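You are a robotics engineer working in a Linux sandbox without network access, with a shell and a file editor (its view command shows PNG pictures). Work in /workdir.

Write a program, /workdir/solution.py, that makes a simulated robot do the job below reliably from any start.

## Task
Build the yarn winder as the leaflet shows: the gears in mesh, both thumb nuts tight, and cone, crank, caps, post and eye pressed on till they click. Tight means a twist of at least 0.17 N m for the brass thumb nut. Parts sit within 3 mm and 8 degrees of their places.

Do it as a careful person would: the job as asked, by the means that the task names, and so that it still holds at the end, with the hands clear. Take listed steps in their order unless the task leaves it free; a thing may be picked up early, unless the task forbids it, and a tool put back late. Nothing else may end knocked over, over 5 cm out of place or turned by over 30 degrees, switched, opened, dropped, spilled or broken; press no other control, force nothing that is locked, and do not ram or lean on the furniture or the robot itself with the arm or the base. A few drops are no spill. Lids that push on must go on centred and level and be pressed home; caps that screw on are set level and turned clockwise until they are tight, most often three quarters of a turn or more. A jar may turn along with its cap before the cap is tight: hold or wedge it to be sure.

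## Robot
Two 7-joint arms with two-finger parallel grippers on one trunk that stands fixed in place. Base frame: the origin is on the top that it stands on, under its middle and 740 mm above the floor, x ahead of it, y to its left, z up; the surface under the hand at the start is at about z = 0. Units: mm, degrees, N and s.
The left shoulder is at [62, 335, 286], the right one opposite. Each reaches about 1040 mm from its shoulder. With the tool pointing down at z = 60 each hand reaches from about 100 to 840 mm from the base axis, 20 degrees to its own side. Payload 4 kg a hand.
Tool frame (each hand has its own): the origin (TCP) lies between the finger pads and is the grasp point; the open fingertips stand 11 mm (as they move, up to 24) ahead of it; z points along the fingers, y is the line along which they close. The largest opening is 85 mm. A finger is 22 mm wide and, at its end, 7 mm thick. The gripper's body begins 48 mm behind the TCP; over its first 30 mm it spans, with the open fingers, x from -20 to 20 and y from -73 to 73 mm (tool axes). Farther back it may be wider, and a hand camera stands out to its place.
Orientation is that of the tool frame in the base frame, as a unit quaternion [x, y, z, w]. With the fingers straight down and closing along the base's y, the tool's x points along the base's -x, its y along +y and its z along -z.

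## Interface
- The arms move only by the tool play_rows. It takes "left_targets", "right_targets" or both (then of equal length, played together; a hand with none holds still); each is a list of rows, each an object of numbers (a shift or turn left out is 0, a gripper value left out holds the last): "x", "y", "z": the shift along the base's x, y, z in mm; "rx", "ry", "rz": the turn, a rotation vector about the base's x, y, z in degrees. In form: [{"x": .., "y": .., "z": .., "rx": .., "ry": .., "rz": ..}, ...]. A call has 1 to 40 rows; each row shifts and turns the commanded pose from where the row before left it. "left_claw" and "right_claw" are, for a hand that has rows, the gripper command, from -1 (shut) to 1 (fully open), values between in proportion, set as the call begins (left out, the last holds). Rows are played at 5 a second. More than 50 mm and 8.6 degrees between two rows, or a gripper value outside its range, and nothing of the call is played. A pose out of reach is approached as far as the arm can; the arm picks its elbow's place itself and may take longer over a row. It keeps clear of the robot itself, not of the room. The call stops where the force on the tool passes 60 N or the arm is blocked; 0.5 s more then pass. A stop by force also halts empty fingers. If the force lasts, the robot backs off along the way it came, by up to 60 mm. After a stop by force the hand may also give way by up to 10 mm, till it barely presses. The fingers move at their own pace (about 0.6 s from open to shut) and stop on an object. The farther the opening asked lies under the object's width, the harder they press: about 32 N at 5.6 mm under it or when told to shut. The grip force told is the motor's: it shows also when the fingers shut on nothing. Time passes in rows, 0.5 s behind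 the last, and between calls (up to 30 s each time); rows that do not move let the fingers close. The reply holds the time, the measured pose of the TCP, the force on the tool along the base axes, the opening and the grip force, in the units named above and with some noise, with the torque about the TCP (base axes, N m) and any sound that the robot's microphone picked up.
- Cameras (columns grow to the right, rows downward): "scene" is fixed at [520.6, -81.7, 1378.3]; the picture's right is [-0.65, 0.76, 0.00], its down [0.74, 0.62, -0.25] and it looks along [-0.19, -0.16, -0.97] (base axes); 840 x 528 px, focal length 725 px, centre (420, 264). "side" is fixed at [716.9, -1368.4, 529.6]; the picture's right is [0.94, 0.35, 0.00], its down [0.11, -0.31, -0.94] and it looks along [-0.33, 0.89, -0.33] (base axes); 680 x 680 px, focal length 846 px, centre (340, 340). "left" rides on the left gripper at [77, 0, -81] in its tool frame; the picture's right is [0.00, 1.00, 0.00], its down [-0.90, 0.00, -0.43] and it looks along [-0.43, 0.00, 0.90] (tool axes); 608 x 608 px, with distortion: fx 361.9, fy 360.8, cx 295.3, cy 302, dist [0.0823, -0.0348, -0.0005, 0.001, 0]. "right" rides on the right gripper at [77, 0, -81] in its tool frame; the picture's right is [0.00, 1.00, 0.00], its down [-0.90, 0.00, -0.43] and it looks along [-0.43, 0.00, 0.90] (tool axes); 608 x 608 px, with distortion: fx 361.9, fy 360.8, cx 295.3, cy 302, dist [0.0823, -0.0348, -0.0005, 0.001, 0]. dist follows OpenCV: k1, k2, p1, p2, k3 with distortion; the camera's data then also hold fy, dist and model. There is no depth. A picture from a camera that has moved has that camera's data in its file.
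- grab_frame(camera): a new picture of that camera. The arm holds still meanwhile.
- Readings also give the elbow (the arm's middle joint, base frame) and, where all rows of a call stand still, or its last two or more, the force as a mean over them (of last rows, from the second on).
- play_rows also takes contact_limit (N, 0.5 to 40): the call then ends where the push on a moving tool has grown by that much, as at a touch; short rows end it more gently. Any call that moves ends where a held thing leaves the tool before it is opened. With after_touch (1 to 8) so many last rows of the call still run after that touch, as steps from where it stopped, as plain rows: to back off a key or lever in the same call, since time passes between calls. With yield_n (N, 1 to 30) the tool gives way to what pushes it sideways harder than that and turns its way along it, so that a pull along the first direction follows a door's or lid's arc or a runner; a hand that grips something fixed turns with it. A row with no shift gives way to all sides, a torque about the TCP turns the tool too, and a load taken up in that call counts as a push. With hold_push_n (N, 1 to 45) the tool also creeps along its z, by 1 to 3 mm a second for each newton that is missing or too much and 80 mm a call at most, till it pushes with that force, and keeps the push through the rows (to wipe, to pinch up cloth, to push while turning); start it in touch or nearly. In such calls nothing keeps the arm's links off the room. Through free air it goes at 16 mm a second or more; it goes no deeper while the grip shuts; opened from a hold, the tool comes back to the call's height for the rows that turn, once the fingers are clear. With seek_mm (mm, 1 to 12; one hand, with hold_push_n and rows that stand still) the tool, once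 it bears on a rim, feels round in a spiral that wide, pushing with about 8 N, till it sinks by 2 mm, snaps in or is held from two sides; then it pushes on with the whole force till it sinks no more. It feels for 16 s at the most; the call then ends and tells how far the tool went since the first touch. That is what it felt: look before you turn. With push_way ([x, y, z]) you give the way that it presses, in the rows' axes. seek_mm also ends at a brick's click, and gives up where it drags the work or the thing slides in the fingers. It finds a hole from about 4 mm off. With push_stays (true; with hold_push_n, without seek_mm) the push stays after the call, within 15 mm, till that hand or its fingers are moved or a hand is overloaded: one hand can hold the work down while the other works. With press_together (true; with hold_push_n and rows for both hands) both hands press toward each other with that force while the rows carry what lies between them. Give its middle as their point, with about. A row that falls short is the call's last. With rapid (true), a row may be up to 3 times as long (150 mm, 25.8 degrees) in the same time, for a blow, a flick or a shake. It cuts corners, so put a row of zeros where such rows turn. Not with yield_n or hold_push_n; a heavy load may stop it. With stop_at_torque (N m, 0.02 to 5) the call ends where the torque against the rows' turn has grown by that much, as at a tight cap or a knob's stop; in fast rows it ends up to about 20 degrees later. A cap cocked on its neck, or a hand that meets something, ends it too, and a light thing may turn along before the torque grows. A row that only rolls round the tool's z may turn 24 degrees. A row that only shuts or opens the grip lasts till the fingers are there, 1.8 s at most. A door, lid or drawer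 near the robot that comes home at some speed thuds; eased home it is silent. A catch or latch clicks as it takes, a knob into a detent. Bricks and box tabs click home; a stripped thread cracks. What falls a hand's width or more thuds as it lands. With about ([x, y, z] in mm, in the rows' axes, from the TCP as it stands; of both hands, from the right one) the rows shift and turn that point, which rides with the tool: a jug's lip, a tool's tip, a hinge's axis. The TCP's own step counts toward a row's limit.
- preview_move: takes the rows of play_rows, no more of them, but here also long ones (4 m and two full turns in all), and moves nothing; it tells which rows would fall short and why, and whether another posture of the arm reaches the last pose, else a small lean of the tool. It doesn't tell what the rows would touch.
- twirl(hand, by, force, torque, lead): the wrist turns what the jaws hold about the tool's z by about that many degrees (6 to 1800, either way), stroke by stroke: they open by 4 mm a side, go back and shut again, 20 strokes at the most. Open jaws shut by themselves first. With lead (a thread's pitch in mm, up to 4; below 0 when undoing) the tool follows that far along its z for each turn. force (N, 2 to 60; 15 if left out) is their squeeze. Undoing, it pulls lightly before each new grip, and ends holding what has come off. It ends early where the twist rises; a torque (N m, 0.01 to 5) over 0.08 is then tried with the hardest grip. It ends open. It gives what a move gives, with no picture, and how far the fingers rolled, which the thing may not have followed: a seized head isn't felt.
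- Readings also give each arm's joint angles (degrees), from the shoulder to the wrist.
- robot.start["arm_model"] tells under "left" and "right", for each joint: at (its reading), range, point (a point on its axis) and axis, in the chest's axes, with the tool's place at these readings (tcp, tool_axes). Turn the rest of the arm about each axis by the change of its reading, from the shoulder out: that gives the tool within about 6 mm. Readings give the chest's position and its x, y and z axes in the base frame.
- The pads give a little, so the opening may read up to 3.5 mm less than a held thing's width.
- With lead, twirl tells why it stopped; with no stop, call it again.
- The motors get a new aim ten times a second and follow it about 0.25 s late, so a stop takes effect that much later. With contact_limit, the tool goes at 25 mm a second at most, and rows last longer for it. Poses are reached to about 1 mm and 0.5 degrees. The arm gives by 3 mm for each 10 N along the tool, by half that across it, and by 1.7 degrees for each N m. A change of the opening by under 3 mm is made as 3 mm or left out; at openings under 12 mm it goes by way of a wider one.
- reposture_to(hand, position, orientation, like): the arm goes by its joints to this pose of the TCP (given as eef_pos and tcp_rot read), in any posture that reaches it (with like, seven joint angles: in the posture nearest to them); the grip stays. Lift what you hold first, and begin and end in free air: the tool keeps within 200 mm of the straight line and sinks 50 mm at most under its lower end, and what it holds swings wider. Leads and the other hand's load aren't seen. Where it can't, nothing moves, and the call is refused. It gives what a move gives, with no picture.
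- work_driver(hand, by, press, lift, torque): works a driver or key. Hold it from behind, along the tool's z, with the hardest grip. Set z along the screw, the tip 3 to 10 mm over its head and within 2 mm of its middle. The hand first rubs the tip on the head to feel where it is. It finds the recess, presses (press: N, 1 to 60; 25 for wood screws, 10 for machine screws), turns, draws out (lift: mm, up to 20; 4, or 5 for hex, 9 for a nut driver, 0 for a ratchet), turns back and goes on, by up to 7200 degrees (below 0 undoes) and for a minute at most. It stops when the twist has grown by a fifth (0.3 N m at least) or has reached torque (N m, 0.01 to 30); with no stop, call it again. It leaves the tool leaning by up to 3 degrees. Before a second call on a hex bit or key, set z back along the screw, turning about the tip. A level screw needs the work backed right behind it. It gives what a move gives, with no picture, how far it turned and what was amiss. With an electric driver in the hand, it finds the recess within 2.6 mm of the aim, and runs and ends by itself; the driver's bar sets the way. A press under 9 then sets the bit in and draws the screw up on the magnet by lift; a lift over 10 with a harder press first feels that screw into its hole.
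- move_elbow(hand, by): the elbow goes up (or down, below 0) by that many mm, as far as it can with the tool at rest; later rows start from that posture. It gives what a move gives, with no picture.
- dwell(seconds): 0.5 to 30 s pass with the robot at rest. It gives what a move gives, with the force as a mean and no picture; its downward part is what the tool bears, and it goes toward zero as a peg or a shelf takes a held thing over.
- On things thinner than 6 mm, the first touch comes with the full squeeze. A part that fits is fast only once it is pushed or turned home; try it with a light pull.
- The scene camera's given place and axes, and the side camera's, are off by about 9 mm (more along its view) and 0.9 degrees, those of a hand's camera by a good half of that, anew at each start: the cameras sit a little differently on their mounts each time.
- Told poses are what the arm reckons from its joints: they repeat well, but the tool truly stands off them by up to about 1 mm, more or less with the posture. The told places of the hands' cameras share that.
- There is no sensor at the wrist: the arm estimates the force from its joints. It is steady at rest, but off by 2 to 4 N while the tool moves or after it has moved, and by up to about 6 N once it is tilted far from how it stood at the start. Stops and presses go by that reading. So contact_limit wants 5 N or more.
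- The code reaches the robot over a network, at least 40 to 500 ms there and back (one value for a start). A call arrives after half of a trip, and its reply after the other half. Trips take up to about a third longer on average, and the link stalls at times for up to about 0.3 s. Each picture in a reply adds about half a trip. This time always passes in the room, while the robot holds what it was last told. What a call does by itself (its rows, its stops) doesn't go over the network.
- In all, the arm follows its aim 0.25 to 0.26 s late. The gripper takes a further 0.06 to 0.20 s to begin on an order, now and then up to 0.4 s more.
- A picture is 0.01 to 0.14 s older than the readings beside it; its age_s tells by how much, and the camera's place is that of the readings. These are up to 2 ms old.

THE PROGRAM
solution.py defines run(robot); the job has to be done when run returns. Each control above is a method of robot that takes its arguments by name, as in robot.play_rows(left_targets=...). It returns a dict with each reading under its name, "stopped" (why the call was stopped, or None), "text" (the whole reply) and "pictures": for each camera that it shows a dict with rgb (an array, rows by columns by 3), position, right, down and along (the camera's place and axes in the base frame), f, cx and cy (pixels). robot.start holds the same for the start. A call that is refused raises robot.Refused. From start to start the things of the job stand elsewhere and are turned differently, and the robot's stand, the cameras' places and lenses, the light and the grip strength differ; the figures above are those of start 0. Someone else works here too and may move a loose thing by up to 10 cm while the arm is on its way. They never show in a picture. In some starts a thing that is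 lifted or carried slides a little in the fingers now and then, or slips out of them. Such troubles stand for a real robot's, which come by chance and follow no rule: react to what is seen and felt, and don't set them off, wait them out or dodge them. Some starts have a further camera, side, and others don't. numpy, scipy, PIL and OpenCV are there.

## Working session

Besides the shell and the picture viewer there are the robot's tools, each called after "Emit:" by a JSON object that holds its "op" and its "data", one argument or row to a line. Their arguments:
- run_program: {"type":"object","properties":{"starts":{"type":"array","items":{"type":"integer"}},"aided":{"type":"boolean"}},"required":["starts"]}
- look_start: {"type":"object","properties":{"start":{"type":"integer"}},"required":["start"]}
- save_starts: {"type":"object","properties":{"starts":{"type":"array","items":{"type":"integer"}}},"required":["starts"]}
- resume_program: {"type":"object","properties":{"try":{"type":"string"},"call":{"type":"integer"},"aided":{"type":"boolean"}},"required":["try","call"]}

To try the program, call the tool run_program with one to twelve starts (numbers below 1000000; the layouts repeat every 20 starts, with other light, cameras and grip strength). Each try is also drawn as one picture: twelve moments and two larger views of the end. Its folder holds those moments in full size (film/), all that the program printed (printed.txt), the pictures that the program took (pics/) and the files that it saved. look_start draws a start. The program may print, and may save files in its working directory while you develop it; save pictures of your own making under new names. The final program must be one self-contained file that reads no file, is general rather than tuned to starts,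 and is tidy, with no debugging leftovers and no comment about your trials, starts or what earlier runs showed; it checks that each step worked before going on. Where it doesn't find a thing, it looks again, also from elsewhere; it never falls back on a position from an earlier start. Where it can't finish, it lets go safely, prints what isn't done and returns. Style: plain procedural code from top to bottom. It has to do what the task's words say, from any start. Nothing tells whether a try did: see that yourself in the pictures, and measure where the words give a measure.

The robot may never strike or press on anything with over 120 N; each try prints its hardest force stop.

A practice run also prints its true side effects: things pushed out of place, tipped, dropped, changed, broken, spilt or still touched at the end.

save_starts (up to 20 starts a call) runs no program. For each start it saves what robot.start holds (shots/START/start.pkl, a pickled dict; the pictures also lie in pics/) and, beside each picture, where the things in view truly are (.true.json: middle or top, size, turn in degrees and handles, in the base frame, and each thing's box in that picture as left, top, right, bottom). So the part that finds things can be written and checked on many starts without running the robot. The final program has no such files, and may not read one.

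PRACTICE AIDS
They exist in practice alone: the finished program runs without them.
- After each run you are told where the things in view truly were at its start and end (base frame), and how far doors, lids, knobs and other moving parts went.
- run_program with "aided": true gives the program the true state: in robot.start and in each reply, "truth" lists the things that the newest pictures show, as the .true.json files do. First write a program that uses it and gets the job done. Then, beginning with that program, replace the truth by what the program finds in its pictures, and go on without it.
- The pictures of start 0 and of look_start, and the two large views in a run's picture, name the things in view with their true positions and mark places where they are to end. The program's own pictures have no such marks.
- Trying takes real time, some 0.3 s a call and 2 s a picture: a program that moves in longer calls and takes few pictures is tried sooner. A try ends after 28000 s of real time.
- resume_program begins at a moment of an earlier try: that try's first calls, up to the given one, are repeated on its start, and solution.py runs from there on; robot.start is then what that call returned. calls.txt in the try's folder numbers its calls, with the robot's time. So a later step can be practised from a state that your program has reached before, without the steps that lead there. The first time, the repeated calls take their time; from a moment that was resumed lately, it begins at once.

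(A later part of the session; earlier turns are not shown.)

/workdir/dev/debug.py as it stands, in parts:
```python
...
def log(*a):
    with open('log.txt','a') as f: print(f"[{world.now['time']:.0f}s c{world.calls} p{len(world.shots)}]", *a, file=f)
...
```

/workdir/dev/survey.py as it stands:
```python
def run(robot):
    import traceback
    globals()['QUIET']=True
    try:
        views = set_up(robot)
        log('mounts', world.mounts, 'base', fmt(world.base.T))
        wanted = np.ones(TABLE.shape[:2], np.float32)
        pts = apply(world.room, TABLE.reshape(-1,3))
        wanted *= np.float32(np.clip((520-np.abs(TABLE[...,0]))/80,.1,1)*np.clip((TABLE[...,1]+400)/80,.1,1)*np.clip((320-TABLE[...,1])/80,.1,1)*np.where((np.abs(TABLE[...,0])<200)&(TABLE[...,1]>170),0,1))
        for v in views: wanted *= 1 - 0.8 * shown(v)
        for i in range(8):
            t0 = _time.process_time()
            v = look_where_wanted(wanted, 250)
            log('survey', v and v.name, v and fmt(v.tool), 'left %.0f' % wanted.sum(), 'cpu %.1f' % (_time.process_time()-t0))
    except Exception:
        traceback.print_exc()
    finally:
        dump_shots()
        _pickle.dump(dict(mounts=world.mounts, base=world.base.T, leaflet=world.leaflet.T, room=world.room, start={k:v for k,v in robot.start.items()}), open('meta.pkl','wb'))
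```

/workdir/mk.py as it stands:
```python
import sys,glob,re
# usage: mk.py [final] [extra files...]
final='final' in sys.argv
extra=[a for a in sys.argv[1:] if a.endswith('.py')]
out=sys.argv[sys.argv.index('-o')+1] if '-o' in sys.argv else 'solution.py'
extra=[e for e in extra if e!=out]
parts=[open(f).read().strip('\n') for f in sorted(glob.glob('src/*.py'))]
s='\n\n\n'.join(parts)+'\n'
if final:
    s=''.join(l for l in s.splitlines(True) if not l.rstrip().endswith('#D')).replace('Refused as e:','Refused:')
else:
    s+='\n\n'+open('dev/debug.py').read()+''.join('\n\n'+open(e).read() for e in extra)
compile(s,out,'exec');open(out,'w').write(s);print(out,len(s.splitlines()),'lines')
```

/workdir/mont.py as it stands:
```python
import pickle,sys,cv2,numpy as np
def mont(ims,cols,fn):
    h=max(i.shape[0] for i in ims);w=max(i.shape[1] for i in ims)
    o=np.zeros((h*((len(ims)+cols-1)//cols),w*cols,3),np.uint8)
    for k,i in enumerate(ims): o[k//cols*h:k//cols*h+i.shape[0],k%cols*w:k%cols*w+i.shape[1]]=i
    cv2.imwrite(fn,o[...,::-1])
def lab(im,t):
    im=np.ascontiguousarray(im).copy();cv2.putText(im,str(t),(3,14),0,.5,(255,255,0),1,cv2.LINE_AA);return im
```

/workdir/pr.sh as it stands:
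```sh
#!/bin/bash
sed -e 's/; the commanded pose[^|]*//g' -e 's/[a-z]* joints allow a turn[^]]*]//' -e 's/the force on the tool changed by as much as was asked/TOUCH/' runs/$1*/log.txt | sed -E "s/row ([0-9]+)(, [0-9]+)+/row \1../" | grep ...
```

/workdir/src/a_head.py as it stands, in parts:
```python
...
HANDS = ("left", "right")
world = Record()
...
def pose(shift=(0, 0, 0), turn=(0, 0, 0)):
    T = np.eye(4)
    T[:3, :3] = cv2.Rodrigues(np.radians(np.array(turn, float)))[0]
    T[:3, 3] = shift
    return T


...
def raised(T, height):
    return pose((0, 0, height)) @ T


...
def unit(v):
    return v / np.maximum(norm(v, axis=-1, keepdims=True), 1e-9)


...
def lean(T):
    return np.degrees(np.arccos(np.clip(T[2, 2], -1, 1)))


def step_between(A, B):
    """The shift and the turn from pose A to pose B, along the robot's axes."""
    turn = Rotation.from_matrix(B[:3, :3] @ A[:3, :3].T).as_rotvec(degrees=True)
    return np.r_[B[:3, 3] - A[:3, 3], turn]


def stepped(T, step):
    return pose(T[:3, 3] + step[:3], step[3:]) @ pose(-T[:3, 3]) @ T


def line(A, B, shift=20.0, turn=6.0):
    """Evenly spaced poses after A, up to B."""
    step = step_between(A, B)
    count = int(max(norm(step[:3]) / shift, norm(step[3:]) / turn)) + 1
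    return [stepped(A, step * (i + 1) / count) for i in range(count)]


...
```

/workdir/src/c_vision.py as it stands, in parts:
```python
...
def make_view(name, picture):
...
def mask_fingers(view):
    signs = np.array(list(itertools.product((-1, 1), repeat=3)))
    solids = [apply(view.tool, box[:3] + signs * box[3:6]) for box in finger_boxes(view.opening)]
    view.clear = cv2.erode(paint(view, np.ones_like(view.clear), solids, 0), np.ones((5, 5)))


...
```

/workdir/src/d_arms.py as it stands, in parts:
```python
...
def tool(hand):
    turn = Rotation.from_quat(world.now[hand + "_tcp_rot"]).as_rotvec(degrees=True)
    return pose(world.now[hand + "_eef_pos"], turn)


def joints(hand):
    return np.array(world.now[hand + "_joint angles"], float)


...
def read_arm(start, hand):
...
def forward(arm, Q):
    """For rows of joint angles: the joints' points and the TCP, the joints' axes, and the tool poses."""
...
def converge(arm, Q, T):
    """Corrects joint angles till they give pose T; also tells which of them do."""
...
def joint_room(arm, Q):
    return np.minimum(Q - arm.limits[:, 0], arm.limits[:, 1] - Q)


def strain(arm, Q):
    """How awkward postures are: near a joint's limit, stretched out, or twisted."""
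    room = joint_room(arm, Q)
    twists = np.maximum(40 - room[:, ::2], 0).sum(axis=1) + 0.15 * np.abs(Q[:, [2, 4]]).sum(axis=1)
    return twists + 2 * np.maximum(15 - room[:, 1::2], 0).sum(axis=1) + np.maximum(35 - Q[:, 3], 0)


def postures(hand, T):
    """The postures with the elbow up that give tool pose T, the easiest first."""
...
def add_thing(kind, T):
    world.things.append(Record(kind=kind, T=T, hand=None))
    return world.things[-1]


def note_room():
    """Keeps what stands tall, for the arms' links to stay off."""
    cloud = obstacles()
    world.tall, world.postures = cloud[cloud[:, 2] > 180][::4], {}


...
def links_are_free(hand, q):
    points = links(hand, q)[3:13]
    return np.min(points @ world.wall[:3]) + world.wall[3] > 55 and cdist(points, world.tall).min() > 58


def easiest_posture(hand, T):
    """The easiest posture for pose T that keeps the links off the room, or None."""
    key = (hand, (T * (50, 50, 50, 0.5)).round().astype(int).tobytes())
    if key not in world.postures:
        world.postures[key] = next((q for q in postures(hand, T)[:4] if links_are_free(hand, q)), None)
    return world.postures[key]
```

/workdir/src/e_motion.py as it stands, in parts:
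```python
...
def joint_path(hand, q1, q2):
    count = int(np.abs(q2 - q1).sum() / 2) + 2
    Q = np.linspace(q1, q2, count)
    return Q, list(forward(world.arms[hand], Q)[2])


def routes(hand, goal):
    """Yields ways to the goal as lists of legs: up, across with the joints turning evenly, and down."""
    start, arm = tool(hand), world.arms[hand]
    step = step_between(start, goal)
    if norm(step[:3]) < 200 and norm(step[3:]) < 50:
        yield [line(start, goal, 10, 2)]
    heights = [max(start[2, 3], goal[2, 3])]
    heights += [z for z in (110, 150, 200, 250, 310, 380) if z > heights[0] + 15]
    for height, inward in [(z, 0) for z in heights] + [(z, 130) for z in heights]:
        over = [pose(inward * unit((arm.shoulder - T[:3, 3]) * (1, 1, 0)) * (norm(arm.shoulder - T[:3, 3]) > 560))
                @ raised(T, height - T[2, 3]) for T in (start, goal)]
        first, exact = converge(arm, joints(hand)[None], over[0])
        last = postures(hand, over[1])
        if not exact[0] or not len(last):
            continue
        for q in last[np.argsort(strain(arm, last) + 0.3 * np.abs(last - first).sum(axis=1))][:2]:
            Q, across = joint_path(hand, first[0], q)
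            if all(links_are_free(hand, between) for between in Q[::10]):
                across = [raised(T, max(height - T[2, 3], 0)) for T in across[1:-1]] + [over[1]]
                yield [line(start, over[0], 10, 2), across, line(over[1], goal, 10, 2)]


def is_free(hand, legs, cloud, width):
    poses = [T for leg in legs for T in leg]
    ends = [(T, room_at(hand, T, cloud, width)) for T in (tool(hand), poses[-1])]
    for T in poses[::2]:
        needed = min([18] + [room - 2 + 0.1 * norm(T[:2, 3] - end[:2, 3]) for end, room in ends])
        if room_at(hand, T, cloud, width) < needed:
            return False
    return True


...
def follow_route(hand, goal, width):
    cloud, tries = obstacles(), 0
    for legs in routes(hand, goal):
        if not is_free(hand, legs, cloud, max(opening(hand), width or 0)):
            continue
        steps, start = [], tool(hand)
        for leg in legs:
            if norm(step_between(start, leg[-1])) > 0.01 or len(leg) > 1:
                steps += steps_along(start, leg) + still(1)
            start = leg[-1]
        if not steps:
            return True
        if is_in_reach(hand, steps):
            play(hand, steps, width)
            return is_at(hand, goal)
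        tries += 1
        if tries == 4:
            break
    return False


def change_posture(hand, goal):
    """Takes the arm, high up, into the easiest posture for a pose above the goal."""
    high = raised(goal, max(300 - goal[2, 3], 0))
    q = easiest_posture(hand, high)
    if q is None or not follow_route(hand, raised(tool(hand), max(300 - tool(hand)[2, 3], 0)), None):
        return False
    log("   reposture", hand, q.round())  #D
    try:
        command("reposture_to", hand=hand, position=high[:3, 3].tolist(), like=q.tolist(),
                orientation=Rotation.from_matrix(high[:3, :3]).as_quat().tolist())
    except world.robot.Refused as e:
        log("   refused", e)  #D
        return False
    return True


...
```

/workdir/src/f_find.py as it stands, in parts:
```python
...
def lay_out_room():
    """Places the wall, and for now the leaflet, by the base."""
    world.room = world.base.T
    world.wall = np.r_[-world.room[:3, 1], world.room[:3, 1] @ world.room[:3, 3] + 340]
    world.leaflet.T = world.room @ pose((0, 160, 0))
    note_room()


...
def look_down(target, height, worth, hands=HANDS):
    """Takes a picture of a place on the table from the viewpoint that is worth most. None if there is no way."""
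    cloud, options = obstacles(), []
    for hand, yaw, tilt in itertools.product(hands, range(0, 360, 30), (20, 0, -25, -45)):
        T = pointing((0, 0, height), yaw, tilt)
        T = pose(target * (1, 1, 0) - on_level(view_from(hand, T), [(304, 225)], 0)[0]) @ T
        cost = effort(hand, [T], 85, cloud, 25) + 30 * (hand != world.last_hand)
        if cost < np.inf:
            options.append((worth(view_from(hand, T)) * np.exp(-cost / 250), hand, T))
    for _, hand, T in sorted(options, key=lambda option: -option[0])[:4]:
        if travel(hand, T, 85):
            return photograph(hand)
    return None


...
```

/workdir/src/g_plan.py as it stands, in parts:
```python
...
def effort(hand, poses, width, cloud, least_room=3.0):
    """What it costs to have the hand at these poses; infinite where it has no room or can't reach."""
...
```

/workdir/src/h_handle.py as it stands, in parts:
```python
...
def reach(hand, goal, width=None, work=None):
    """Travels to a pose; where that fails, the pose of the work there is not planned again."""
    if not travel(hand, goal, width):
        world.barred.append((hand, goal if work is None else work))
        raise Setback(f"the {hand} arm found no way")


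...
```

```bash
cd /workdir && W=200 ./pr.sh 020_start2 | awk '!/preview/ || NR%12==0' | head -50; echo; W=200 ./pr.sh 020_start1 | awk '!/preview/ || NR%12==0' | head -50
```

```text
[0s c0 p0] base spotted 0.9660556 (368.0,-216.0,0.0) yaw -90.0 lean 0.0
[14s c3 p1] calib view right (386.4,-233.0,135.1) yaw 149.9 lean 179.8 fill 0.98 [8. 8. 0. 0. 0. 0.]
[30s c7 p2] calib view right (349.7,-199.0,134.6) yaw -30.0 lean 179.9 fill 0.96 [-4. 20.  0.  0.  0.  0.]
[36s c9 p3] calib view right (446.8,-90.7,134.9) yaw -119.9 lean 134.9 fill 0.98 [ 8. 16.  0.  0.  0.  0.]
[36s c9 p3] fit base right 3 [ 2.53 11.67 -0.42  0.    0.    0.03] [ 0.97 -7.39  0.   -0.23  0.26 -0.05] 0.64
[36s c16 p3]    preview: right hand would fall short: row 3.. (row 3: joint 6 at its end (1 is at the shoulder); short by 25.0 mm and 0.0 degrees; another posture of the arm reaches the last pose)
[36s c28 p3]    preview: right hand would fall short: row 3.. (row 3: joint 6 at its end (1 is at the shoulder); short by 25.0 mm and 0.0 degrees; another posture of the arm reaches the last pose)
[36s c37 p3]    reposture left [ 25.  36.   2.  74. -46.  81. 109.]
[36s c37 p3]    refused it found no way there; nothing moved
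[36s c38 p3]    preview: right hand would fall short: row 3.. (row 3: joint 6 at its end (1 is at the shoulder); short by 25.0 mm and 0.0 degrees; another posture of the arm reaches the last pose)
[36s c50 p3]    preview: right hand would fall short: row 3.. (row 3: joint 6 at its end (1 is at the shoulder); short by 25.0 mm and 0.0 degrees; another posture of the arm reaches the last pose)
[36s c61 p3]    reposture left [ 37.  58. -22.  22.  -7. 107.  98.]
[65s c64 p4] calib view left (444.7,-166.2,135.5) yaw -149.7 lean 154.6 fill 0.96 [-6.53  4.33  0.42  0.    0.   -3.03]
[65s c75 p4]    preview: right hand would fall short: row 2.. (row 2: the arm would meet the other arm; short by 38.0 mm and 0.0 degrees; another posture of the arm reaches the last pose)
[65s c87 p4]    preview: right hand would fall short: row 2.. (row 2: the arm would meet the other arm; short by 38.0 mm and 0.0 degrees; another posture of the arm reaches the last pose)
[65s c99 p4]    preview: right hand would fall short: row 2.. (row 2: the arm would meet the other arm; short by 38.0 mm and 0.0 degrees; another posture of the arm reaches the last pose)
[88s c106 p5] calib view left (390.1,-189.5,135.0) yaw 29.8 lean 159.8 fill 0.97 [ 5.47 -3.67  0.42  0.    0.   -0.03]
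[88s c112 p5]    preview: right hand would fall short: row 2.. (row 2: the arm would meet the other arm; short by 7.0 mm and 0.0 degrees; another posture of the arm reaches the last pose)
[88s c124 p5]    preview: right hand would fall short: row 2.. (row 2: the arm would meet the other arm; short by 7.0 mm and 0.0 degrees; another posture of the arm reaches the last pose)
[101s c132 p5]    reposture left [61. 15.  3. 96. -2. 44.  3.]
[101s c132 p5]    refused it found no way there; nothing moved
[101s c136 p5]    preview: right hand would fall short: row 3.. (row 3: joint 6 at its end (1 is at the shoulder); short by 25.0 mm and 0.0 degrees; another posture of the arm reaches the last pose)
[101s c148 p5]    preview: right hand would fall short: row 3.. (row 3: joint 6 at its end (1 is at the shoulder); short by 25.0 mm and 0.0 degrees; another posture of the arm reaches the
[101s c152 p5]    reposture left [122.  -3.  63. 128.   7.   8.  -4.]
[101s c152 p5]    refused it found no way there; nothing moved
[101s c158 p5]    preview: right hand would fall short: row 3.. (row 3: joint 6 at its end (1 is at the shoulder); short by 25.0 mm and 0.0 degrees; another posture of the arm reaches the last pose)
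[101s c170 p5]    preview: left hand would fall short: row 15.. (row 15: the arm would meet the other arm; short by 15.0 mm and 8.0 degrees; another posture of the arm reaches the last pose)
[101s c172 p5]    reposture left [ 31.  13.   4. 111. -58.  49. 100.]
[101s c172 p5]    refused it found no way there; nothing moved
[101s c180 p5]    preview: right hand would fall short: row 3.. (row 3: joint 6 at its end (1 is at the shoulder); short by 25.0 mm and 0.0 degrees; another posture of the arm reaches the last pose)
[101s c192 p5]    preview: left hand would fall short: row 2.. (row 2: joint 6 at its end (1 is at the shoulder); short by 4.0 mm and 0.0 degrees; no clear posture reaches the last pose from here; it 
[101s c192 p5]    reposture left [60. 42.  1. 47. -1. 92.  1.]

[0s c0 p0] base spotted 0.9710344 (324.0,-360.0,0.0) yaw -90.0 lean 0.0
[9s c2 p1] calib view right (346.0,-354.8,135.2) yaw -0.1 lean 159.9 fill 0.98 [0. 4. 0. 0. 0. 0.]
[25s c6 p2] calib view right (371.8,-289.2,135.4) yaw -120.0 lean 155.0 fill 0.99 [-4.  0.  0.  0.  0.  0.]
[31s c8 p3] calib view right (392.1,-492.3,134.5) yaw 120.1 lean 135.0 fill 0.98 [-8. 12.  0.  0.  0.  0.]
[31s c8 p3] fit base right 3 [-3.81  6.02 -0.39  0.    0.    0.05] [ 0.17 -1.4  10.61 -0.58  0.2  -0.02] 0.74
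[42s c10 p4] calib view left (399.7,-227.7,134.8) yaw -119.9 lean 135.0 fill 0.92 [7.81 5.98 0.39 0.   0.   2.95]
[42s c16 p4]    preview: right hand would fall short: row 3.. (row 3: joint 6, 7 at its end (1 is at the shoulder); short by 5.0 mm and 0.0 degrees; another posture of the arm reaches the last pose)
[42s c28 p4]    preview: right hand would fall short: row 3.. (row 3: joint 6, 7 at its end (1 is at the shoulder); short by 5.0 mm and 0.0 degrees; another posture of the arm reaches the last pose)
[42s c40 p4]    preview: right hand would fall short: row 3.. (row 3: joint 6, 7 at its end (1 is at the shoulder); short by 6.0 mm and 0.0 degrees; another posture of the arm reaches the last pose)
[61s c44 p5] calib view left (300.2,-347.5,134.9) yaw 150.3 lean 160.2 fill 0.98 [  7.81 -10.02   0.39   0.     0.    -0.05]
[61s c53 p5]    preview: right hand would fall short: row 2.. (row 2: the arm would meet the other arm; short by 39.0 mm and 0.0 degrees; another posture of the arm reaches the last pose)
[61s c65 p5]    preview: right hand would fall short: row 2.. (row 2: the arm would meet the other arm; short by 39.0 mm and 0.0 degrees; another posture of the arm reaches the last pose)
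[61s c77 p5]    preview: left hand would fall short: row 6.. (row 6: the arm would meet the other arm; short by 1.0 mm and 8.0 degrees; no clear posture reaches the last pose from here; it does with t
[61s c89 p5]    preview: right hand would fall short: row 2.. (row 2: the arm would meet the other arm; short by 39.0 mm and 0.0 degrees; another posture of the arm reaches the last pose)
[61s c101 p5]    preview: right hand would fall short: row 2.. (row 2: the arm would meet the other arm; short by 39.0 mm and 0.0 degrees; another posture of the arm reaches the last pose)
[98s c115 p6] calib view left (327.3,-332.7,135.1) yaw 59.6 lean 159.8 fill 0.96 [ -8.19 -10.02   0.39   0.     0.    -0.05]
[98s c115 p6] fit base left 3 [-0.96 -0.52 -0.11  0.    0.   -0.11] [ 1.72 -5.29 -6.77  0.61  0.19 -0.23] 0.65
[98s c115 p6] leaflet (-20.0,165.0,0.0) yaw 1.0 lean 0.0 (-20.8,165.6,0.6) yaw 1.0 lean 0.0 0.51
[98s c115 p6] mounts {'right': array([ 0.17, -1.4 , 10.61, -0.58,  0.2 , -0.02]), 'left': array([ 1.72, -5.29, -6.77,  0.61,  0.19, -0.23])} base (319.2,-354.5,-0.5) yaw -90.1 lean 0.0
[98s c124 p6]    preview: right hand would fall short: row 3.. (row 3: joint 6, 7 at its end (1 is at the shoulder); short by 5.0 mm and 0.0 degrees; another posture of the arm reaches the last pose)
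[98s c136 p6]    preview: right hand would fall short: row 3.. (row 3: joint 6, 7 at its end (1 is at the shoulder); short by 5.0 mm and 0.0 degrees; another posture of the arm reaches the last pose)
[122s c149 p7] survey left (278.9,21.5,250.1) yaw -149.8 lean 155.0 left 387 cpu 7.9
[131s c151 p8] survey right (452.2,-720.4,250.1) yaw 0.1 lean 179.6 left 262 cpu 1.0
[143s c155 p8]    reposture right [ 31.  34.  -2.  61.   1.  85. -32.]
[149s c158 p9] survey right (527.4,-45.4,249.8) yaw -0.3 lean 179.6 left 190 cpu 1.5
[152s c160 p9]    reposture right [-132.  -17.   61.  118.    8.   90.  -21.]
[163s c163 p10] survey right (-74.8,-261.4,250.2) yaw 149.9 lean 160.2 left 140 cpu 1.3
[168s c165 p11] survey right (39.0,-762.7,249.8) yaw -179.7 lean 179.7 left 95 cpu 0.7
[181s c168 p12] survey right (173.5,-121.1,249.4) yaw 150.3 lean 135.3 left 74 cpu 1.3
[187s c170 p13] survey right (-70.7,-532.6,250.1) yaw 59.5 lean 134.8 left 65 cpu 0.7
[197s c172 p14] survey left (202.2,126.7,250.0) yaw -149.6 lean 134.9 left 56 cpu 0.9
```

View /workdir/runs/020_start2/film.png

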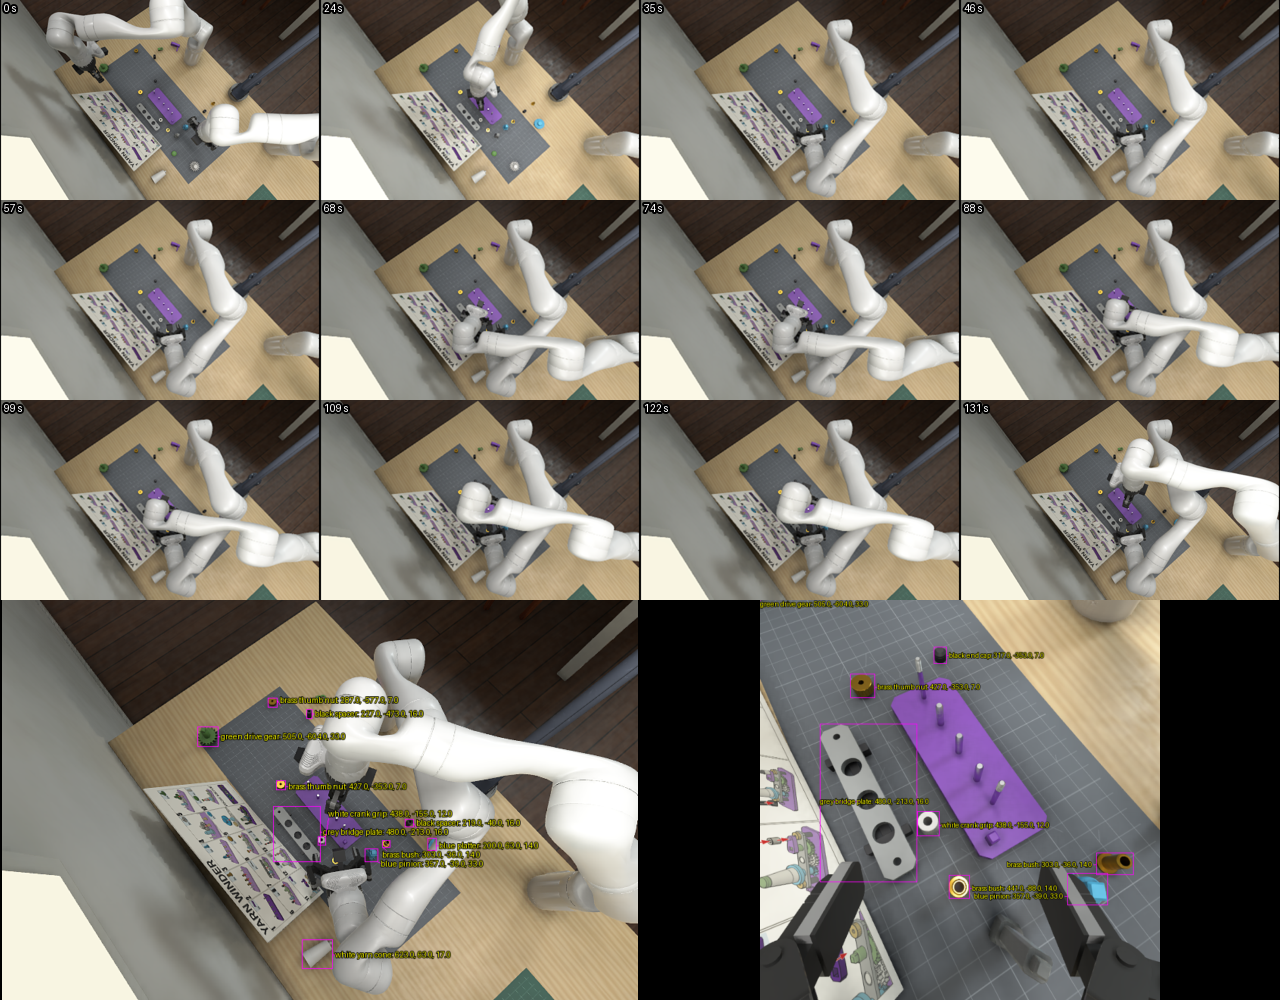

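```bash
cd /workdir && python3 - <<'EOF'
s=open('src/e_motion.py').read()
a=s.index('def routes(hand, goal):'); b=s.index('def is_free(')
s=s[:a]+'''def over(hand, T, height, style):
    """A pose at a height over T. From style 1 on the fingers point down, and in style 2 it is in easy reach."""
    outward = (T[:3, 3] - world.arms[hand].shoulder) * (1, 1, 0)
    shift = unit(outward) * (np.clip(norm(outward), 330, 520) - norm(outward)) * (style > 1)
    turn = unit(np.cross(T[:3, 2], (0, 0, -1))) * (180 - lean(T)) * (style > 0)
    return stepped(T, np.r_[shift[:2], max(height - T[2, 3], 0), turn])


def posture_from(hand, q, T):
    """The posture that grows out of q on a short way to pose T, or None where that meets a joint's end."""
    arm, Q = world.arms[hand], q[None]
    for between in line(forward(arm, Q)[2][0], T, 120, 30):
        Q, exact = converge(arm, Q, between)
    return Q[0] if exact[0] and joint_room(arm, Q).min() > -4 and abs(Q[0, 6] - q[6]) < 180 else None


def routes(hand, goal):
    """Yields ways to the goal as lists of legs: up, across with the joints turning evenly, and down."""
    start, arm, tried = tool(hand), world.arms[hand], []
    step = step_between(start, goal)
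    if norm(step[:3]) < 200 and norm(step[3:]) < 50:
        yield [line(start, goal, 10, 2)]
    heights = [max(start[2, 3], goal[2, 3])]
    heights += [z for z in (110, 150, 200, 250, 310, 380) if z > heights[0] + 15]
    for style, height in itertools.product(range(3), heights):
        ends = np.array([over(hand, T, height, style) for T in (start, goal)])
        if any(np.abs(ends - earlier).max() < 0.05 for earlier in tried):
            continue
        tried.append(ends)
        first, last = posture_from(hand, joints(hand), ends[0]), postures(hand, ends[1])
        if first is None or not len(last):
            continue
        for q in last[np.argsort(strain(arm, last) + 0.3 * np.abs(last - first).sum(axis=1))][:2]:
            Q, across = joint_path(hand, first, q)
            if all(links_are_free(hand, between) for between in Q[::10]) and posture_from(hand, q, goal) is not None:
                across = [raised(T, max(height - T[2, 3], 0)) for T in across[1:-1]] + [ends[1]]
                yield [line(start, ends[0], 10, 2), across, line(ends[1], goal, 10, 2)]


'''+s[b:]
s=s.replace("""        tries += 1
        if tries == 4:""","""        tries += 1
        if tries == 5:""")
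a=s.index('def change_posture('); b=s.index('    log("   reposture"')
s=s[:a]+'''def change_posture(hand, goal):
    """Takes the arm, high up, into the easiest posture for a pose above the goal."""
    high = over(hand, goal, 330, 2)
    q = easiest_posture(hand, high)
    if q is None or not follow_route(hand, over(hand, tool(hand), 330, 2), None):
        return False
'''+s[b:]
open('src/e_motion.py','w').write(s)
s=open('src/f_find.py').read()
s=s.replace("cost = effort(hand, [T], 85, cloud, 25)","cost = effort(hand, [T, raised(T, 50)], 85, cloud, 25)")
open('src/f_find.py','w').write(s)
EOF
python3 mk.py dev/survey.py
```

```text
solution.py 1436 lines
```

Emit:
{"op": "run_program", "data": {
  "starts": [2,7,8,9,17,18,30],
  "aided": true
}}

```text
start 2: the program ran to its end; ended at 149 s after 53 calls; force stops 0; side effects: none; picture: runs/021_start2/film.png
truly, at the start (base frame, mm): brass bush middle [441.0, -88.0, 14.0], turned -58.0 degrees; brass bush middle [303.0, -36.0, 14.0], turned 154.0 degrees; brass bush middle [148.0, -42.0, 14.0], turned -22.0 degrees; blue pinion middle [357.0, -39.0, 33.0], turned 148.0 degrees; white double gear middle [452.0, 143.0, 19.0], turned 12.0 degrees; green drive gear middle [505.0, -604.0, 33.0], turned -51.0 degrees; black spacer middle [219.0, -40.0, 16.0], turned 114.0 degrees; black spacer middle [227.0, -473.0, 16.0], turned 146.0 degrees; grey bridge plate middle [480.0, -213.0, 16.0], turned -90.0 degrees; white crank grip middle [438.0, -155.0, 12.0], turned -18.0 degrees; blue platter middle [200.0, 63.0, 14.0], turned -155.0 degrees; brass thumb nut middle [427.0, -353.0, 7.0], turned -14.0 degrees; brass thumb nut middle [287.0, -577.0, 7.0], turned -89.0 degrees; purple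 crank middle [90.0, -449.0, 12.0], turned 125.0 degrees; black end cap middle [317.0, -353.0, 7.0], turned -101.0 degrees; white yarn cone middle [623.0, 63.0, 17.0], turned 174.0 degrees
truly, at the end (base frame, mm): brass bush middle [441.0, -88.0, 14.0], turned -58.0 degrees; brass bush middle [303.0, -36.0, 14.0], turned 154.0 degrees; brass bush middle [148.0, -42.0, 14.0], turned -22.0 degrees; blue pinion middle [357.0, -39.0, 33.0], turned 148.0 degrees; white double gear middle [452.0, 143.0, 19.0], turned 12.0 degrees; green drive gear middle [505.0, -604.0, 33.0], turned -51.0 degrees; black spacer middle [219.0, -40.0, 16.0], turned 114.0 degrees; black spacer middle [227.0, -473.0, 16.0], turned 146.0 degrees; grey bridge plate middle [480.0, -213.0, 16.0], turned -90.0 degrees; white crank grip middle [438.0, -155.0, 12.0], turned -18.0 degrees; blue platter middle [200.0, 63.0, 14.0], turned -155.0 degrees; brass thumb nut middle [427.0, -353.0, 7.0], turned -14.0 degrees; brass thumb nut middle [287.0, -577.0, 7.0], turned -89.0 degrees; purple crank middle [90.0, -449.0, 12.0], turned 125.0 degrees; black end cap middle [317.0, -353.0, 7.0], turned -101.0 degrees; white yarn cone middle [623.0, 63.0, 17.0], turned 174.0 degrees

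start 7: the program ran to its end; ended at 145 s after 51 calls; force stops 0; side effects: none; picture: runs/021_start7/film.png
truly, at the start (base frame, mm): brass bush middle [281.0, -16.0, 14.0], turned 50.0 degrees; brass bush middle [480.0, -138.0, 14.0], turned 58.0 degrees; brass bush middle [678.0, -396.0, 14.0], turned -105.0 degrees; blue pinion middle [420.0, 46.0, 33.0], turned -155.0 degrees; white double gear middle [89.0, -184.0, 19.0], turned 109.0 degrees; green drive gear middle [622.0, -464.0, 33.0], turned 89.0 degrees; black spacer middle [369.0, -456.0, 16.0], turned -71.0 degrees; black spacer middle [753.0, -502.0, 16.0], turned 108.0 degrees; grey bridge plate middle [563.0, -237.0, 16.0], turned -40.0 degrees; white crank grip middle [662.0, -559.0, 12.0], turned -49.0 degrees; blue platter middle [271.0, -368.0, 14.0], turned 92.0 degrees; brass thumb nut middle [858.0, -479.0, 7.0], turned 108.0 degrees; brass thumb nut middle [569.0, -612.0, 7.0], turned -12.0 degrees; purple crank middle [460.0, -469.0, 12.0], turned -178.0 degrees; black end cap middle [404.0, -368.0, 7.0], turned 137.0 degrees; white yarn cone middle [312.0, -214.0, 17.0], turned 3.0 degrees
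truly, at the end (base frame, mm): brass bush middle [281.0, -16.0, 14.0], turned 50.0 degrees; brass bush middle [480.0, -138.0, 14.0], turned 58.0 degrees; brass bush middle [678.0, -396.0, 14.0], turned -105.0 degrees; blue pinion middle [420.0, 46.0, 33.0], turned -155.0 degrees; white double gear middle [89.0, -184.0, 19.0], turned 109.0 degrees; green drive gear middle [622.0, -464.0, 33.0], turned 89.0 degrees; black spacer middle [369.0, -456.0, 16.0], turned -71.0 degrees; black spacer middle [753.0, -502.0, 16.0], turned 108.0 degrees; grey bridge plate middle [563.0, -237.0, 16.0], turned -40.0 degrees; white crank grip middle [662.0, -559.0, 12.0], turned -49.0 degrees; blue platter middle [271.0, -368.0, 14.0], turned 92.0 degrees; brass thumb nut middle [858.0, -479.0, 7.0], turned 108.0 degrees; brass thumb nut middle [569.0, -612.0, 7.0], turned -12.0 degrees; purple crank middle [460.0, -469.0, 12.0], turned -178.0 degrees; black end cap middle [404.0, -368.0, 7.0], turned 137.0 degrees; white yarn cone middle [312.0, -214.0, 17.0], turned 3.0 degrees

start 8: the program ran to its end; ended at 172 s after 52 calls; force stops 0; side effects: none; picture: runs/021_start8/film.png
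truly, at the start (base frame, mm): brass bush middle [274.0, 82.0, 14.0], turned -164.0 degrees; brass bush middle [55.0, -109.0, 14.0], turned 104.0 degrees; brass bush middle [129.0, 2.0, 14.0], turned 139.0 degrees; blue pinion middle [384.0, -240.0, 33.0], turned -36.0 degrees; white double gear middle [40.0, 184.0, 19.0], turned -127.0 degrees; green drive gear middle [305.0, -358.0, 33.0], turned -7.0 degrees; black spacer middle [497.0, -139.0, 16.0], turned -134.0 degrees; black spacer middle [79.0, -47.0, 16.0], turned 163.0 degrees; grey bridge plate middle [349.0, -23.0, 16.0], turned -45.0 degrees; white crank grip middle [424.0, -137.0, 12.0], turned 87.0 degrees; blue platter middle [214.0, -209.0, 14.0], turned -51.0 degrees; brass thumb nut middle [487.0, -204.0, 7.0], turned -175.0 degrees; brass thumb nut middle [410.0, -380.0, 7.0], turned 74.0 degrees; purple crank middle [525.0, -419.0, 12.0], turned 158.0 degrees; black end cap middle [268.0, -234.0, 7.0], turned 54.0 degrees; white yarn cone middle [-61.0, -109.0, 17.0], turned 134.0 degrees
truly, at the end (base frame, mm): brass bush middle [274.0, 82.0, 14.0], turned -164.0 degrees; brass bush middle [55.0, -109.0, 14.0], turned 104.0 degrees; brass bush middle [129.0, 2.0, 14.0], turned 139.0 degrees; blue pinion middle [384.0, -240.0, 33.0], turned -36.0 degrees; white double gear middle [40.0, 184.0, 19.0], turned -127.0 degrees; green drive gear middle [305.0, -358.0, 33.0], turned -7.0 degrees; black spacer middle [497.0, -139.0, 16.0], turned -134.0 degrees; black spacer middle [79.0, -47.0, 16.0], turned 163.0 degrees; grey bridge plate middle [349.0, -23.0, 16.0], turned -45.0 degrees; white crank grip middle [424.0, -137.0, 12.0], turned 87.0 degrees; blue platter middle [214.0, -209.0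, 14.0], turned -51.0 degrees; brass thumb nut middle [487.0, -204.0, 7.0], turned -175.0 degrees; brass thumb nut middle [410.0, -380.0, 7.0], turned 74.0 degrees; purple crank middle [525.0, -419.0, 12.0], turned 158.0 degrees; black end cap middle [268.0, -234.0, 7.0], turned 54.0 degrees; white yarn cone middle [-61.0, -109.0, 17.0], turned 134.0 degrees

start 9: the program ran to its end; ended at 151 s after 52 calls; force stops 0; side effects: none; picture: runs/021_start9/film.png
truly, at the start (base frame, mm): brass bush middle [111.0, -130.0, 14.0], turned -151.0 degrees; brass bush middle [308.0, -283.0, 14.0], turned -174.0 degrees; brass bush middle [287.0, -359.0, 14.0], turned -106.0 degrees; blue pinion middle [207.0, -294.0, 33.0], turned -26.0 degrees; white double gear middle [264.0, 181.0, 19.0], turned 180.0 degrees; green drive gear middle [209.0, -374.0, 33.0], turned 135.0 degrees; black spacer middle [349.0, -251.0, 16.0], turned 109.0 degrees; black spacer middle [335.0, -333.0, 16.0], turned 152.0 degrees; grey bridge plate middle [379.0, -115.0, 16.0], turned -94.0 degrees; white crank grip middle [146.0, -221.0, 12.0], turned -33.0 degrees; blue platter middle [249.0, 68.0, 14.0], turned -111.0 degrees; brass thumb nut middle [122.0, -174.0, 7.0], turned 174.0 degrees; brass thumb nut middle [198.0, -180.0, 7.0], turned 20.0 degrees; purple crank middle [243.0, -540.0, 12.0], turned -133.0 degrees; black end cap middle [398.0, -340.0, 7.0], turned 87.0 degrees; white yarn cone middle [106.0, 140.0, 17.0], turned 132.0 degrees
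truly, at the end (base frame, mm): brass bush middle [111.0, -130.0, 14.0], turned -151.0 degrees; brass bush middle [308.0, -283.0, 14.0], turned -174.0 degrees; brass bush middle [287.0, -359.0, 14.0], turned -106.0 degrees; blue pinion middle [207.0, -294.0, 33.0], turned -26.0 degrees; white double gear middle [264.0, 181.0, 19.0], turned 180.0 degrees; green drive gear middle [209.0, -374.0, 33.0], turned 135.0 degrees; black spacer middle [349.0, -251.0, 16.0], turned 109.0 degrees; black spacer middle [335.0, -333.0, 16.0], turned 152.0 degrees; grey bridge plate middle [379.0, -115.0, 16.0], turned -94.0 degrees; white crank grip middle [146.0, -221.0, 12.0], turned -33.0 degrees; blue platter middle [249.0, 68.0, 14.0], turned -111.0 degrees; brass thumb nut middle [122.0, -174.0, 7.0], turned 174.0 degrees; brass thumb nut middle [198.0, -180.0, 7.0], turned 20.0 degrees; purple crank middle [243.0, -540.0, 12.0], turned -133.0 degrees; black end cap middle [398.0, -340.0, 7.0], turned 87.0 degrees; white yarn cone middle [106.0, 140.0, 17.0], turned 132.0 degrees

start 17: the program ran to its end; ended at 152 s after 56 calls; force stops 0; side effects: none; picture: runs/021_start17/film.png
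truly, at the start (base frame, mm): brass bush middle [276.0, 225.0, 14.0], turned 136.0 degrees; brass bush middle [165.0, 243.0, 14.0], turned 151.0 degrees; brass bush middle [132.0, 164.0, 14.0], turned 136.0 degrees; blue pinion middle [86.0, 55.0, 33.0], turned -72.0 degrees; white double gear middle [185.0, 340.0, 19.0], turned -46.0 degrees; green drive gear middle [211.0, -143.0, 33.0], turned -19.0 degrees; black spacer middle [264.0, -293.0, 16.0], turned -12.0 degrees; black spacer middle [367.0, -152.0, 16.0], turned -59.0 degrees; grey bridge plate middle [330.0, 37.0, 16.0], turned -90.0 degrees; white crank grip middle [316.0, -87.0, 12.0], turned -127.0 degrees; blue platter middle [276.0, 382.0, 14.0], turned -16.0 degrees; brass thumb nut middle [368.0, -250.0, 7.0], turned 1.0 degrees; brass thumb nut middle [190.0, -253.0, 7.0], turned -91.0 degrees; purple crank middle [123.0, -24.0, 12.0], turned 165.0 degrees; black end cap middle [239.0, -231.0, 7.0], turned -84.0 degrees; white yarn cone middle [-32.0, 208.0, 17.0], turned 30.0 degrees
truly, at the end (base frame, mm): brass bush middle [276.0, 225.0, 14.0], turned 136.0 degrees; brass bush middle [165.0, 243.0, 14.0], turned 151.0 degrees; brass bush middle [132.0, 164.0, 14.0], turned 136.0 degrees; blue pinion middle [86.0, 55.0, 33.0], turned -72.0 degrees; white double gear middle [185.0, 340.0, 19.0], turned -46.0 degrees; green drive gear middle [211.0, -143.0, 33.0], turned -19.0 degrees; black spacer middle [264.0, -293.0, 16.0], turned -12.0 degrees; black spacer middle [367.0, -152.0, 16.0], turned -59.0 degrees; grey bridge plate middle [330.0, 37.0, 16.0], turned -90.0 degrees; white crank grip middle [316.0, -87.0, 12.0], turned -127.0 degrees; blue platter middle [276.0, 382.0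, 14.0], turned -16.0 degrees; brass thumb nut middle [368.0, -250.0, 7.0], turned 1.0 degrees; brass thumb nut middle [190.0, -253.0, 7.0], turned -91.0 degrees; purple crank middle [123.0, -24.0, 12.0], turned 165.0 degrees; black end cap middle [239.0, -231.0, 7.0], turned -84.0 degrees; white yarn cone middle [-32.0, 208.0, 17.0], turned 30.0 degrees

start 18: the program ran to its end; ended at 165 s after 61 calls; force stops 0; side effects: none; picture: runs/021_start18/film.png
truly, at the start (base frame, mm): brass bush middle [316.0, -194.0, 14.0], turned -21.0 degrees; brass bush middle [89.0, -45.0, 14.0], turned 162.0 degrees; brass bush middle [447.0, -274.0, 14.0], turned -67.0 degrees; blue pinion middle [271.0, 108.0, 33.0], turned -109.0 degrees; white double gear middle [51.0, 166.0, 19.0], turned -162.0 degrees; green drive gear middle [546.0, -371.0, 33.0], turned 127.0 degrees; black spacer middle [218.0, -92.0, 16.0], turned -150.0 degrees; black spacer middle [420.0, -221.0, 16.0], turned 6.0 degrees; grey bridge plate middle [419.0, -23.0, 16.0], turned -45.0 degrees; white crank grip middle [649.0, -328.0, 12.0], turned -93.0 degrees; blue platter middle [153.0, 24.0, 14.0], turned -23.0 degrees; brass thumb nut middle [519.0, -172.0, 7.0], turned -135.0 degrees; brass thumb nut middle [375.0, -295.0, 7.0], turned 105.0 degrees; purple crank middle [722.0, -159.0, 12.0], turned -154.0 degrees; black end cap middle [417.0, -76.0, 7.0], turned -31.0 degrees; white yarn cone middle [105.0, -123.0, 17.0], turned -158.0 degrees
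truly, at the end (base frame, mm): brass bush middle [316.0, -194.0, 14.0], turned -21.0 degrees; brass bush middle [89.0, -45.0, 14.0], turned 162.0 degrees; brass bush middle [447.0, -274.0, 14.0], turned -67.0 degrees; blue pinion middle [271.0, 108.0, 33.0], turned -109.0 degrees; white double gear middle [51.0, 166.0, 19.0], turned -162.0 degrees; green drive gear middle [546.0, -371.0, 33.0], turned 127.0 degrees; black spacer middle [218.0, -92.0, 16.0], turned -150.0 degrees; black spacer middle [420.0, -221.0, 16.0], turned 6.0 degrees; grey bridge plate middle [419.0, -23.0, 16.0], turned -45.0 degrees; white crank grip middle [649.0, -328.0, 12.0], turned -93.0 degrees; blue platter middle [153.0, 24.0, 14.0], turned -23.0 degrees; brass thumb nut middle [519.0, -172.0, 7.0], turned -135.0 degrees; brass thumb nut middle [375.0, -295.0, 7.0], turned 105.0 degrees; purple crank middle [722.0, -159.0, 12.0], turned -154.0 degrees; black end cap middle [417.0, -76.0, 7.0], turned -31.0 degrees; white yarn cone middle [105.0, -123.0, 17.0], turned -158.0 degrees

start 30: the program ran to its end; ended at 179 s after 63 calls; force stops 0; side effects: none; picture: runs/021_start30/film.png
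truly, at the start (base frame, mm): brass bush middle [192.0, 194.0, 14.0], turned 54.0 degrees; brass bush middle [179.0, 390.0, 14.0], turned -9.0 degrees; brass bush middle [86.0, 167.0, 14.0], turned -118.0 degrees; blue pinion middle [408.0, 538.0, 33.0], turned 12.0 degrees; white double gear middle [220.0, 470.0, 19.0], turned -91.0 degrees; green drive gear middle [252.0, -59.0, 33.0], turned 31.0 degrees; black spacer middle [104.0, -1.0, 16.0], turned -148.0 degrees; black spacer middle [254.0, 389.0, 16.0], turned 74.0 degrees; grey bridge plate middle [380.0, 187.0, 16.0], turned -90.0 degrees; white crank grip middle [415.0, 348.0, 12.0], turned -93.0 degrees; blue platter middle [331.0, 536.0, 14.0], turned 166.0 degrees; brass thumb nut middle [288.0, -149.0, 7.0], turned 21.0 degrees; brass thumb nut middle [488.0, -157.0, 7.0], turned -81.0 degrees; purple crank middle [202.0, -137.0, 12.0], turned 162.0 degrees; black end cap middle [338.0, 62.0, 7.0], turned -41.0 degrees; white yarn cone middle [69.0, 504.0, 17.0], turned 118.0 degrees
truly, at the end (base frame, mm): brass bush middle [192.0, 194.0, 14.0], turned 54.0 degrees; brass bush middle [179.0, 390.0, 14.0], turned -9.0 degrees; brass bush middle [86.0, 167.0, 14.0], turned -118.0 degrees; blue pinion middle [408.0, 538.0, 33.0], turned 12.0 degrees; white double gear middle [220.0, 470.0, 19.0], turned -91.0 degrees; green drive gear middle [252.0, -59.0, 33.0], turned 31.0 degrees; black spacer middle [104.0, -1.0, 16.0], turned -148.0 degrees; black spacer middle [254.0, 389.0, 16.0], turned 74.0 degrees; grey bridge plate middle [380.0, 187.0, 16.0], turned -90.0 degrees; white crank grip middle [415.0, 348.0, 12.0], turned -93.0 degrees; blue platter middle [331.0, 536.0, 14.0], turned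 166.0 degrees; brass thumb nut middle [288.0, -149.0, 7.0], turned 21.0 degrees; brass thumb nut middle [488.0, -157.0, 7.0], turned -81.0 degrees; purple crank middle [202.0, -137.0, 12.0], turned 162.0 degrees; black end cap middle [338.0, 62.0, 7.0], turned -41.0 degrees; white yarn cone middle [69.0, 504.0, 17.0], turned 118.0 degrees
```

```bash
cd /workdir && cat > off.py <<'EOF'
# offline helper: load a survey run into the world
import pickle,glob,sys,types,time,os
src='\n\n'.join(open(f).read() for f in sorted(glob.glob('src/*.py')))+'\n'+open('dev/debug.py').read()
exec(compile(src,'sol','exec'))
from mont import mont,lab
def log(*a):
    if VERB: print(*a)
VERB=False
def keep(*a,**k): pass
RUNS={0:'019_start0',10:'019_start10',1:'020_start1',3:'020_start3',4:'020_start4',5:'020_start5',6:'020_start6',2:'021_start2',7:'021_start7',8:'021_start8',9:'021_start9',17:'021_start17',18:'021_start18',30:'021_start30'}
NAMES={'brass bush':'bush','blue pinion':'pinion','white double gear':'double gear','green drive gear':'drive gear','black spacer':'spacer','grey bridge plate':'bridge','brass thumb nut':'nut','blue platter':'platter','white yarn cone':'cone','purple crank':'crank','white crank grip':'grip','black end cap':'end cap','green cone cap':'green cap','grey guide post':'post','green yarn eye':'eye'}
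def mkview(d):
    v=Record(**d); smooth=cv2.GaussianBlur(v.rgb.astype(np.float32)/255,(0,0),0.6)
    v.lab=cv2.cvtColor(smooth,cv2.COLOR_RGB2Lab); v.size=np.array(smooth.shape[1::-1]); v.clear=np.ones(smooth.shape[:2],np.uint8)
    if v.name in HANDS: mask_fingers(v)
    return v
def load(n):
    run='runs/'+RUNS.get(n,str(n)); m=pickle.load(open(run+'/meta.pkl','rb')); st=m['start']
    vars(world).clear(); vars(world).update(now=st,mounts=m['mounts'],things=[],barred=[],clicks=0,last_hand=None,last_seen=None,built={},calls=0,shots=[])
    world.arms={h:read_arm(st,h) for h in HANDS}
    world.first_views={k:make_view(k,st['pictures'][k]) for k in ('scene',*HANDS)}
    add_thing('pole',np.eye(4))
    for h in HANDS: add_thing('foot',pose(world.arms[h].shoulder*(1,1,0)))
    world.base=world.built['base']=add_thing('base',m['base']); world.leaflet=add_thing('leaflet',np.eye(4)); lay_out_room(); world.leaflet.T=m['leaflet']; note_room()
    views=[mkview(d) for d in pickle.load(open(run+'/shots.pkl','rb')) if d['name'] in HANDS]
    truth=[]
    for v in views:
        for e in v.truth or []:
            if e['name'] in NAMES and not any(t['name']==e['name'] and norm(np.array(t['centre'])-e['centre'])<6 for t in truth): truth.append(e)
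    return views,truth
EOF
cat > t17.py <<'EOF'
from off import *
ims=[]
for n in RUNS:
    views,truth=load(n); print(n,len(views),len(truth),sorted(set(NAMES)-{t['name'] for t in truth}))
    if n in(0,1,4,7,9,18): ims+=[lab(views[i].rgb,f'{n}/{i}') for i in (7,)]
mont(ims,3,'v/a.png'); print(truth[0])
EOF
python3 t17.py; grep -c preview runs/021*/log.txt; grep -h "leaflet\|reposture\|refused" runs/02[01]*/log.txt | grep -v "p[345]\]"| cut -c1-150
```

```text
0 16 16 ['green cone cap', 'green yarn eye', 'grey guide post']
10 16 16 ['green cone cap', 'green yarn eye', 'grey guide post']
1 14 16 ['green cone cap', 'green yarn eye', 'grey guide post']
3 15 16 ['green cone cap', 'green yarn eye', 'grey guide post']
4 14 16 ['green cone cap', 'green yarn eye', 'grey guide post']
5 14 16 ['green cone cap', 'green yarn eye', 'grey guide post']
6 16 16 ['green cone cap', 'green yarn eye', 'grey guide post']
2 14 16 ['green cone cap', 'green yarn eye', 'grey guide post']
7 14 16 ['green cone cap', 'green yarn eye', 'grey guide post']
8 14 16 ['green cone cap', 'green yarn eye', 'grey guide post']
9 14 16 ['green cone cap', 'green yarn eye', 'grey guide post']
17 14 16 ['green cone cap', 'green yarn eye', 'grey guide post']
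18 14 16 ['green cone cap', 'green yarn eye', 'grey guide post']
30 16 17 ['green yarn eye', 'grey guide post']
{'name': 'brass bush', 'centre': [192.0, 194.0, 14.0], 'size': [20.0, 20.0, 27.0], 'yaw': 54.0, 'tilt': 0, 'foot_top_z': [0.0, 27.0]}
runs/021_start17/log.txt:1
runs/021_start18/log.txt:4
runs/021_start2/log.txt:0
runs/021_start30/log.txt:0
runs/021_start7/log.txt:2
runs/021_start8/log.txt:0
runs/021_start9/log.txt:0
[98s c115 p6] leaflet (-20.0,165.0,0.0) yaw 1.0 lean 0.0 (-20.8,165.6,0.6) yaw 1.0 lean 0.0 0.51
[143s c155 p8]    reposture right [ 31.  34.  -2.  61.   1.  85. -32.]
[152s c160 p9]    reposture right [-132.  -17.   61.  118.    8.   90.  -21.]
[83s c19 p7] leaflet (-20.0,157.0,0.0) yaw -2.0 lean 0.0 (-19.5,157.1,0.2) yaw -1.5 lean 0.0 0.71
[128s c35 p14]    reposture right [   1.  -39. -115.   90.   -9.  110. -140.]
[71s c16 p6] leaflet (16.0,177.0,0.0) yaw 0.0 lean 0.0 (15.9,177.4,0.2) yaw -0.4 lean 0.0 0.61
[81s c18 p6] leaflet (4.0,173.0,0.0) yaw -0.0 lean 0.0 (4.3,172.8,0.3) yaw 0.0 lean 0.0 0.51
[128s c31 p10]    reposture right [-30.  34.  -2.  61.   1.  85.  58.]
[85s c21 p8] leaflet (4.0,173.0,0.0) yaw 0.0 lean 0.0 (4.3,173.1,0.6) yaw 0.0 lean 0.0 0.53
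[70s c18 p6] leaflet (4.0,173.0,0.0) yaw -1.0 lean 0.0 (4.1,173.4,0.3) yaw -0.4 lean 0.0 0.65
[71s c20 p6] leaflet (-0.0,161.0,0.0) yaw -0.0 lean 0.0 (0.1,160.6,-0.0) yaw -0.0 lean 0.0 0.44
[103s c29 p8]    reposture right [120.   4. -12.  99.   1.  78.  78.]
[118s c34 p9]    reposture right [ 5. 29. -2. 63.  1. 88. 24.]
[73s c17 p6] leaflet (0.0,157.0,0.0) yaw 3.0 lean 0.0 (-0.9,156.7,0.6) yaw 2.9 lean 0.0 0.58
[136s c36 p13]    reposture right [ 36.  29.  -2.  63.   1.  88. -38.]
[94s c22 p9] leaflet (-12.0,181.0,0.0) yaw 1.0 lean 0.0 (-12.0,181.0,0.6) yaw 1.3 lean 0.0 0.56
[131s c30 p11]    reposture left [ 48.  29.   2.  63.  -1.  88. -47.]
[142s c35 p12]    reposture left [127.  16. -80.  98.  16.  80. -30.]
[65s c18 p6] leaflet (-0.0,165.0,0.0) yaw -1.0 lean 0.0 (-0.8,166.0,0.1) yaw -1.3 lean 0.0 0.61
[83s c16 p6] leaflet (0.0,161.0,0.0) yaw -0.0 lean 0.0 (0.3,161.3,-0.0) yaw 0.2 lean 0.0 0.46
[162s c35 p13]    reposture left [  75.   16.  -80.   98.   16.   80. -128.]
[66s c15 p6] leaflet (32.0,177.0,0.0) yaw 2.0 lean 0.0 (32.3,178.2,0.2) yaw 1.6 lean 0.0 0.54
[108s c25 p9]    reposture right [-21.  17.  -3.  81.   1.  81.  18.]
```

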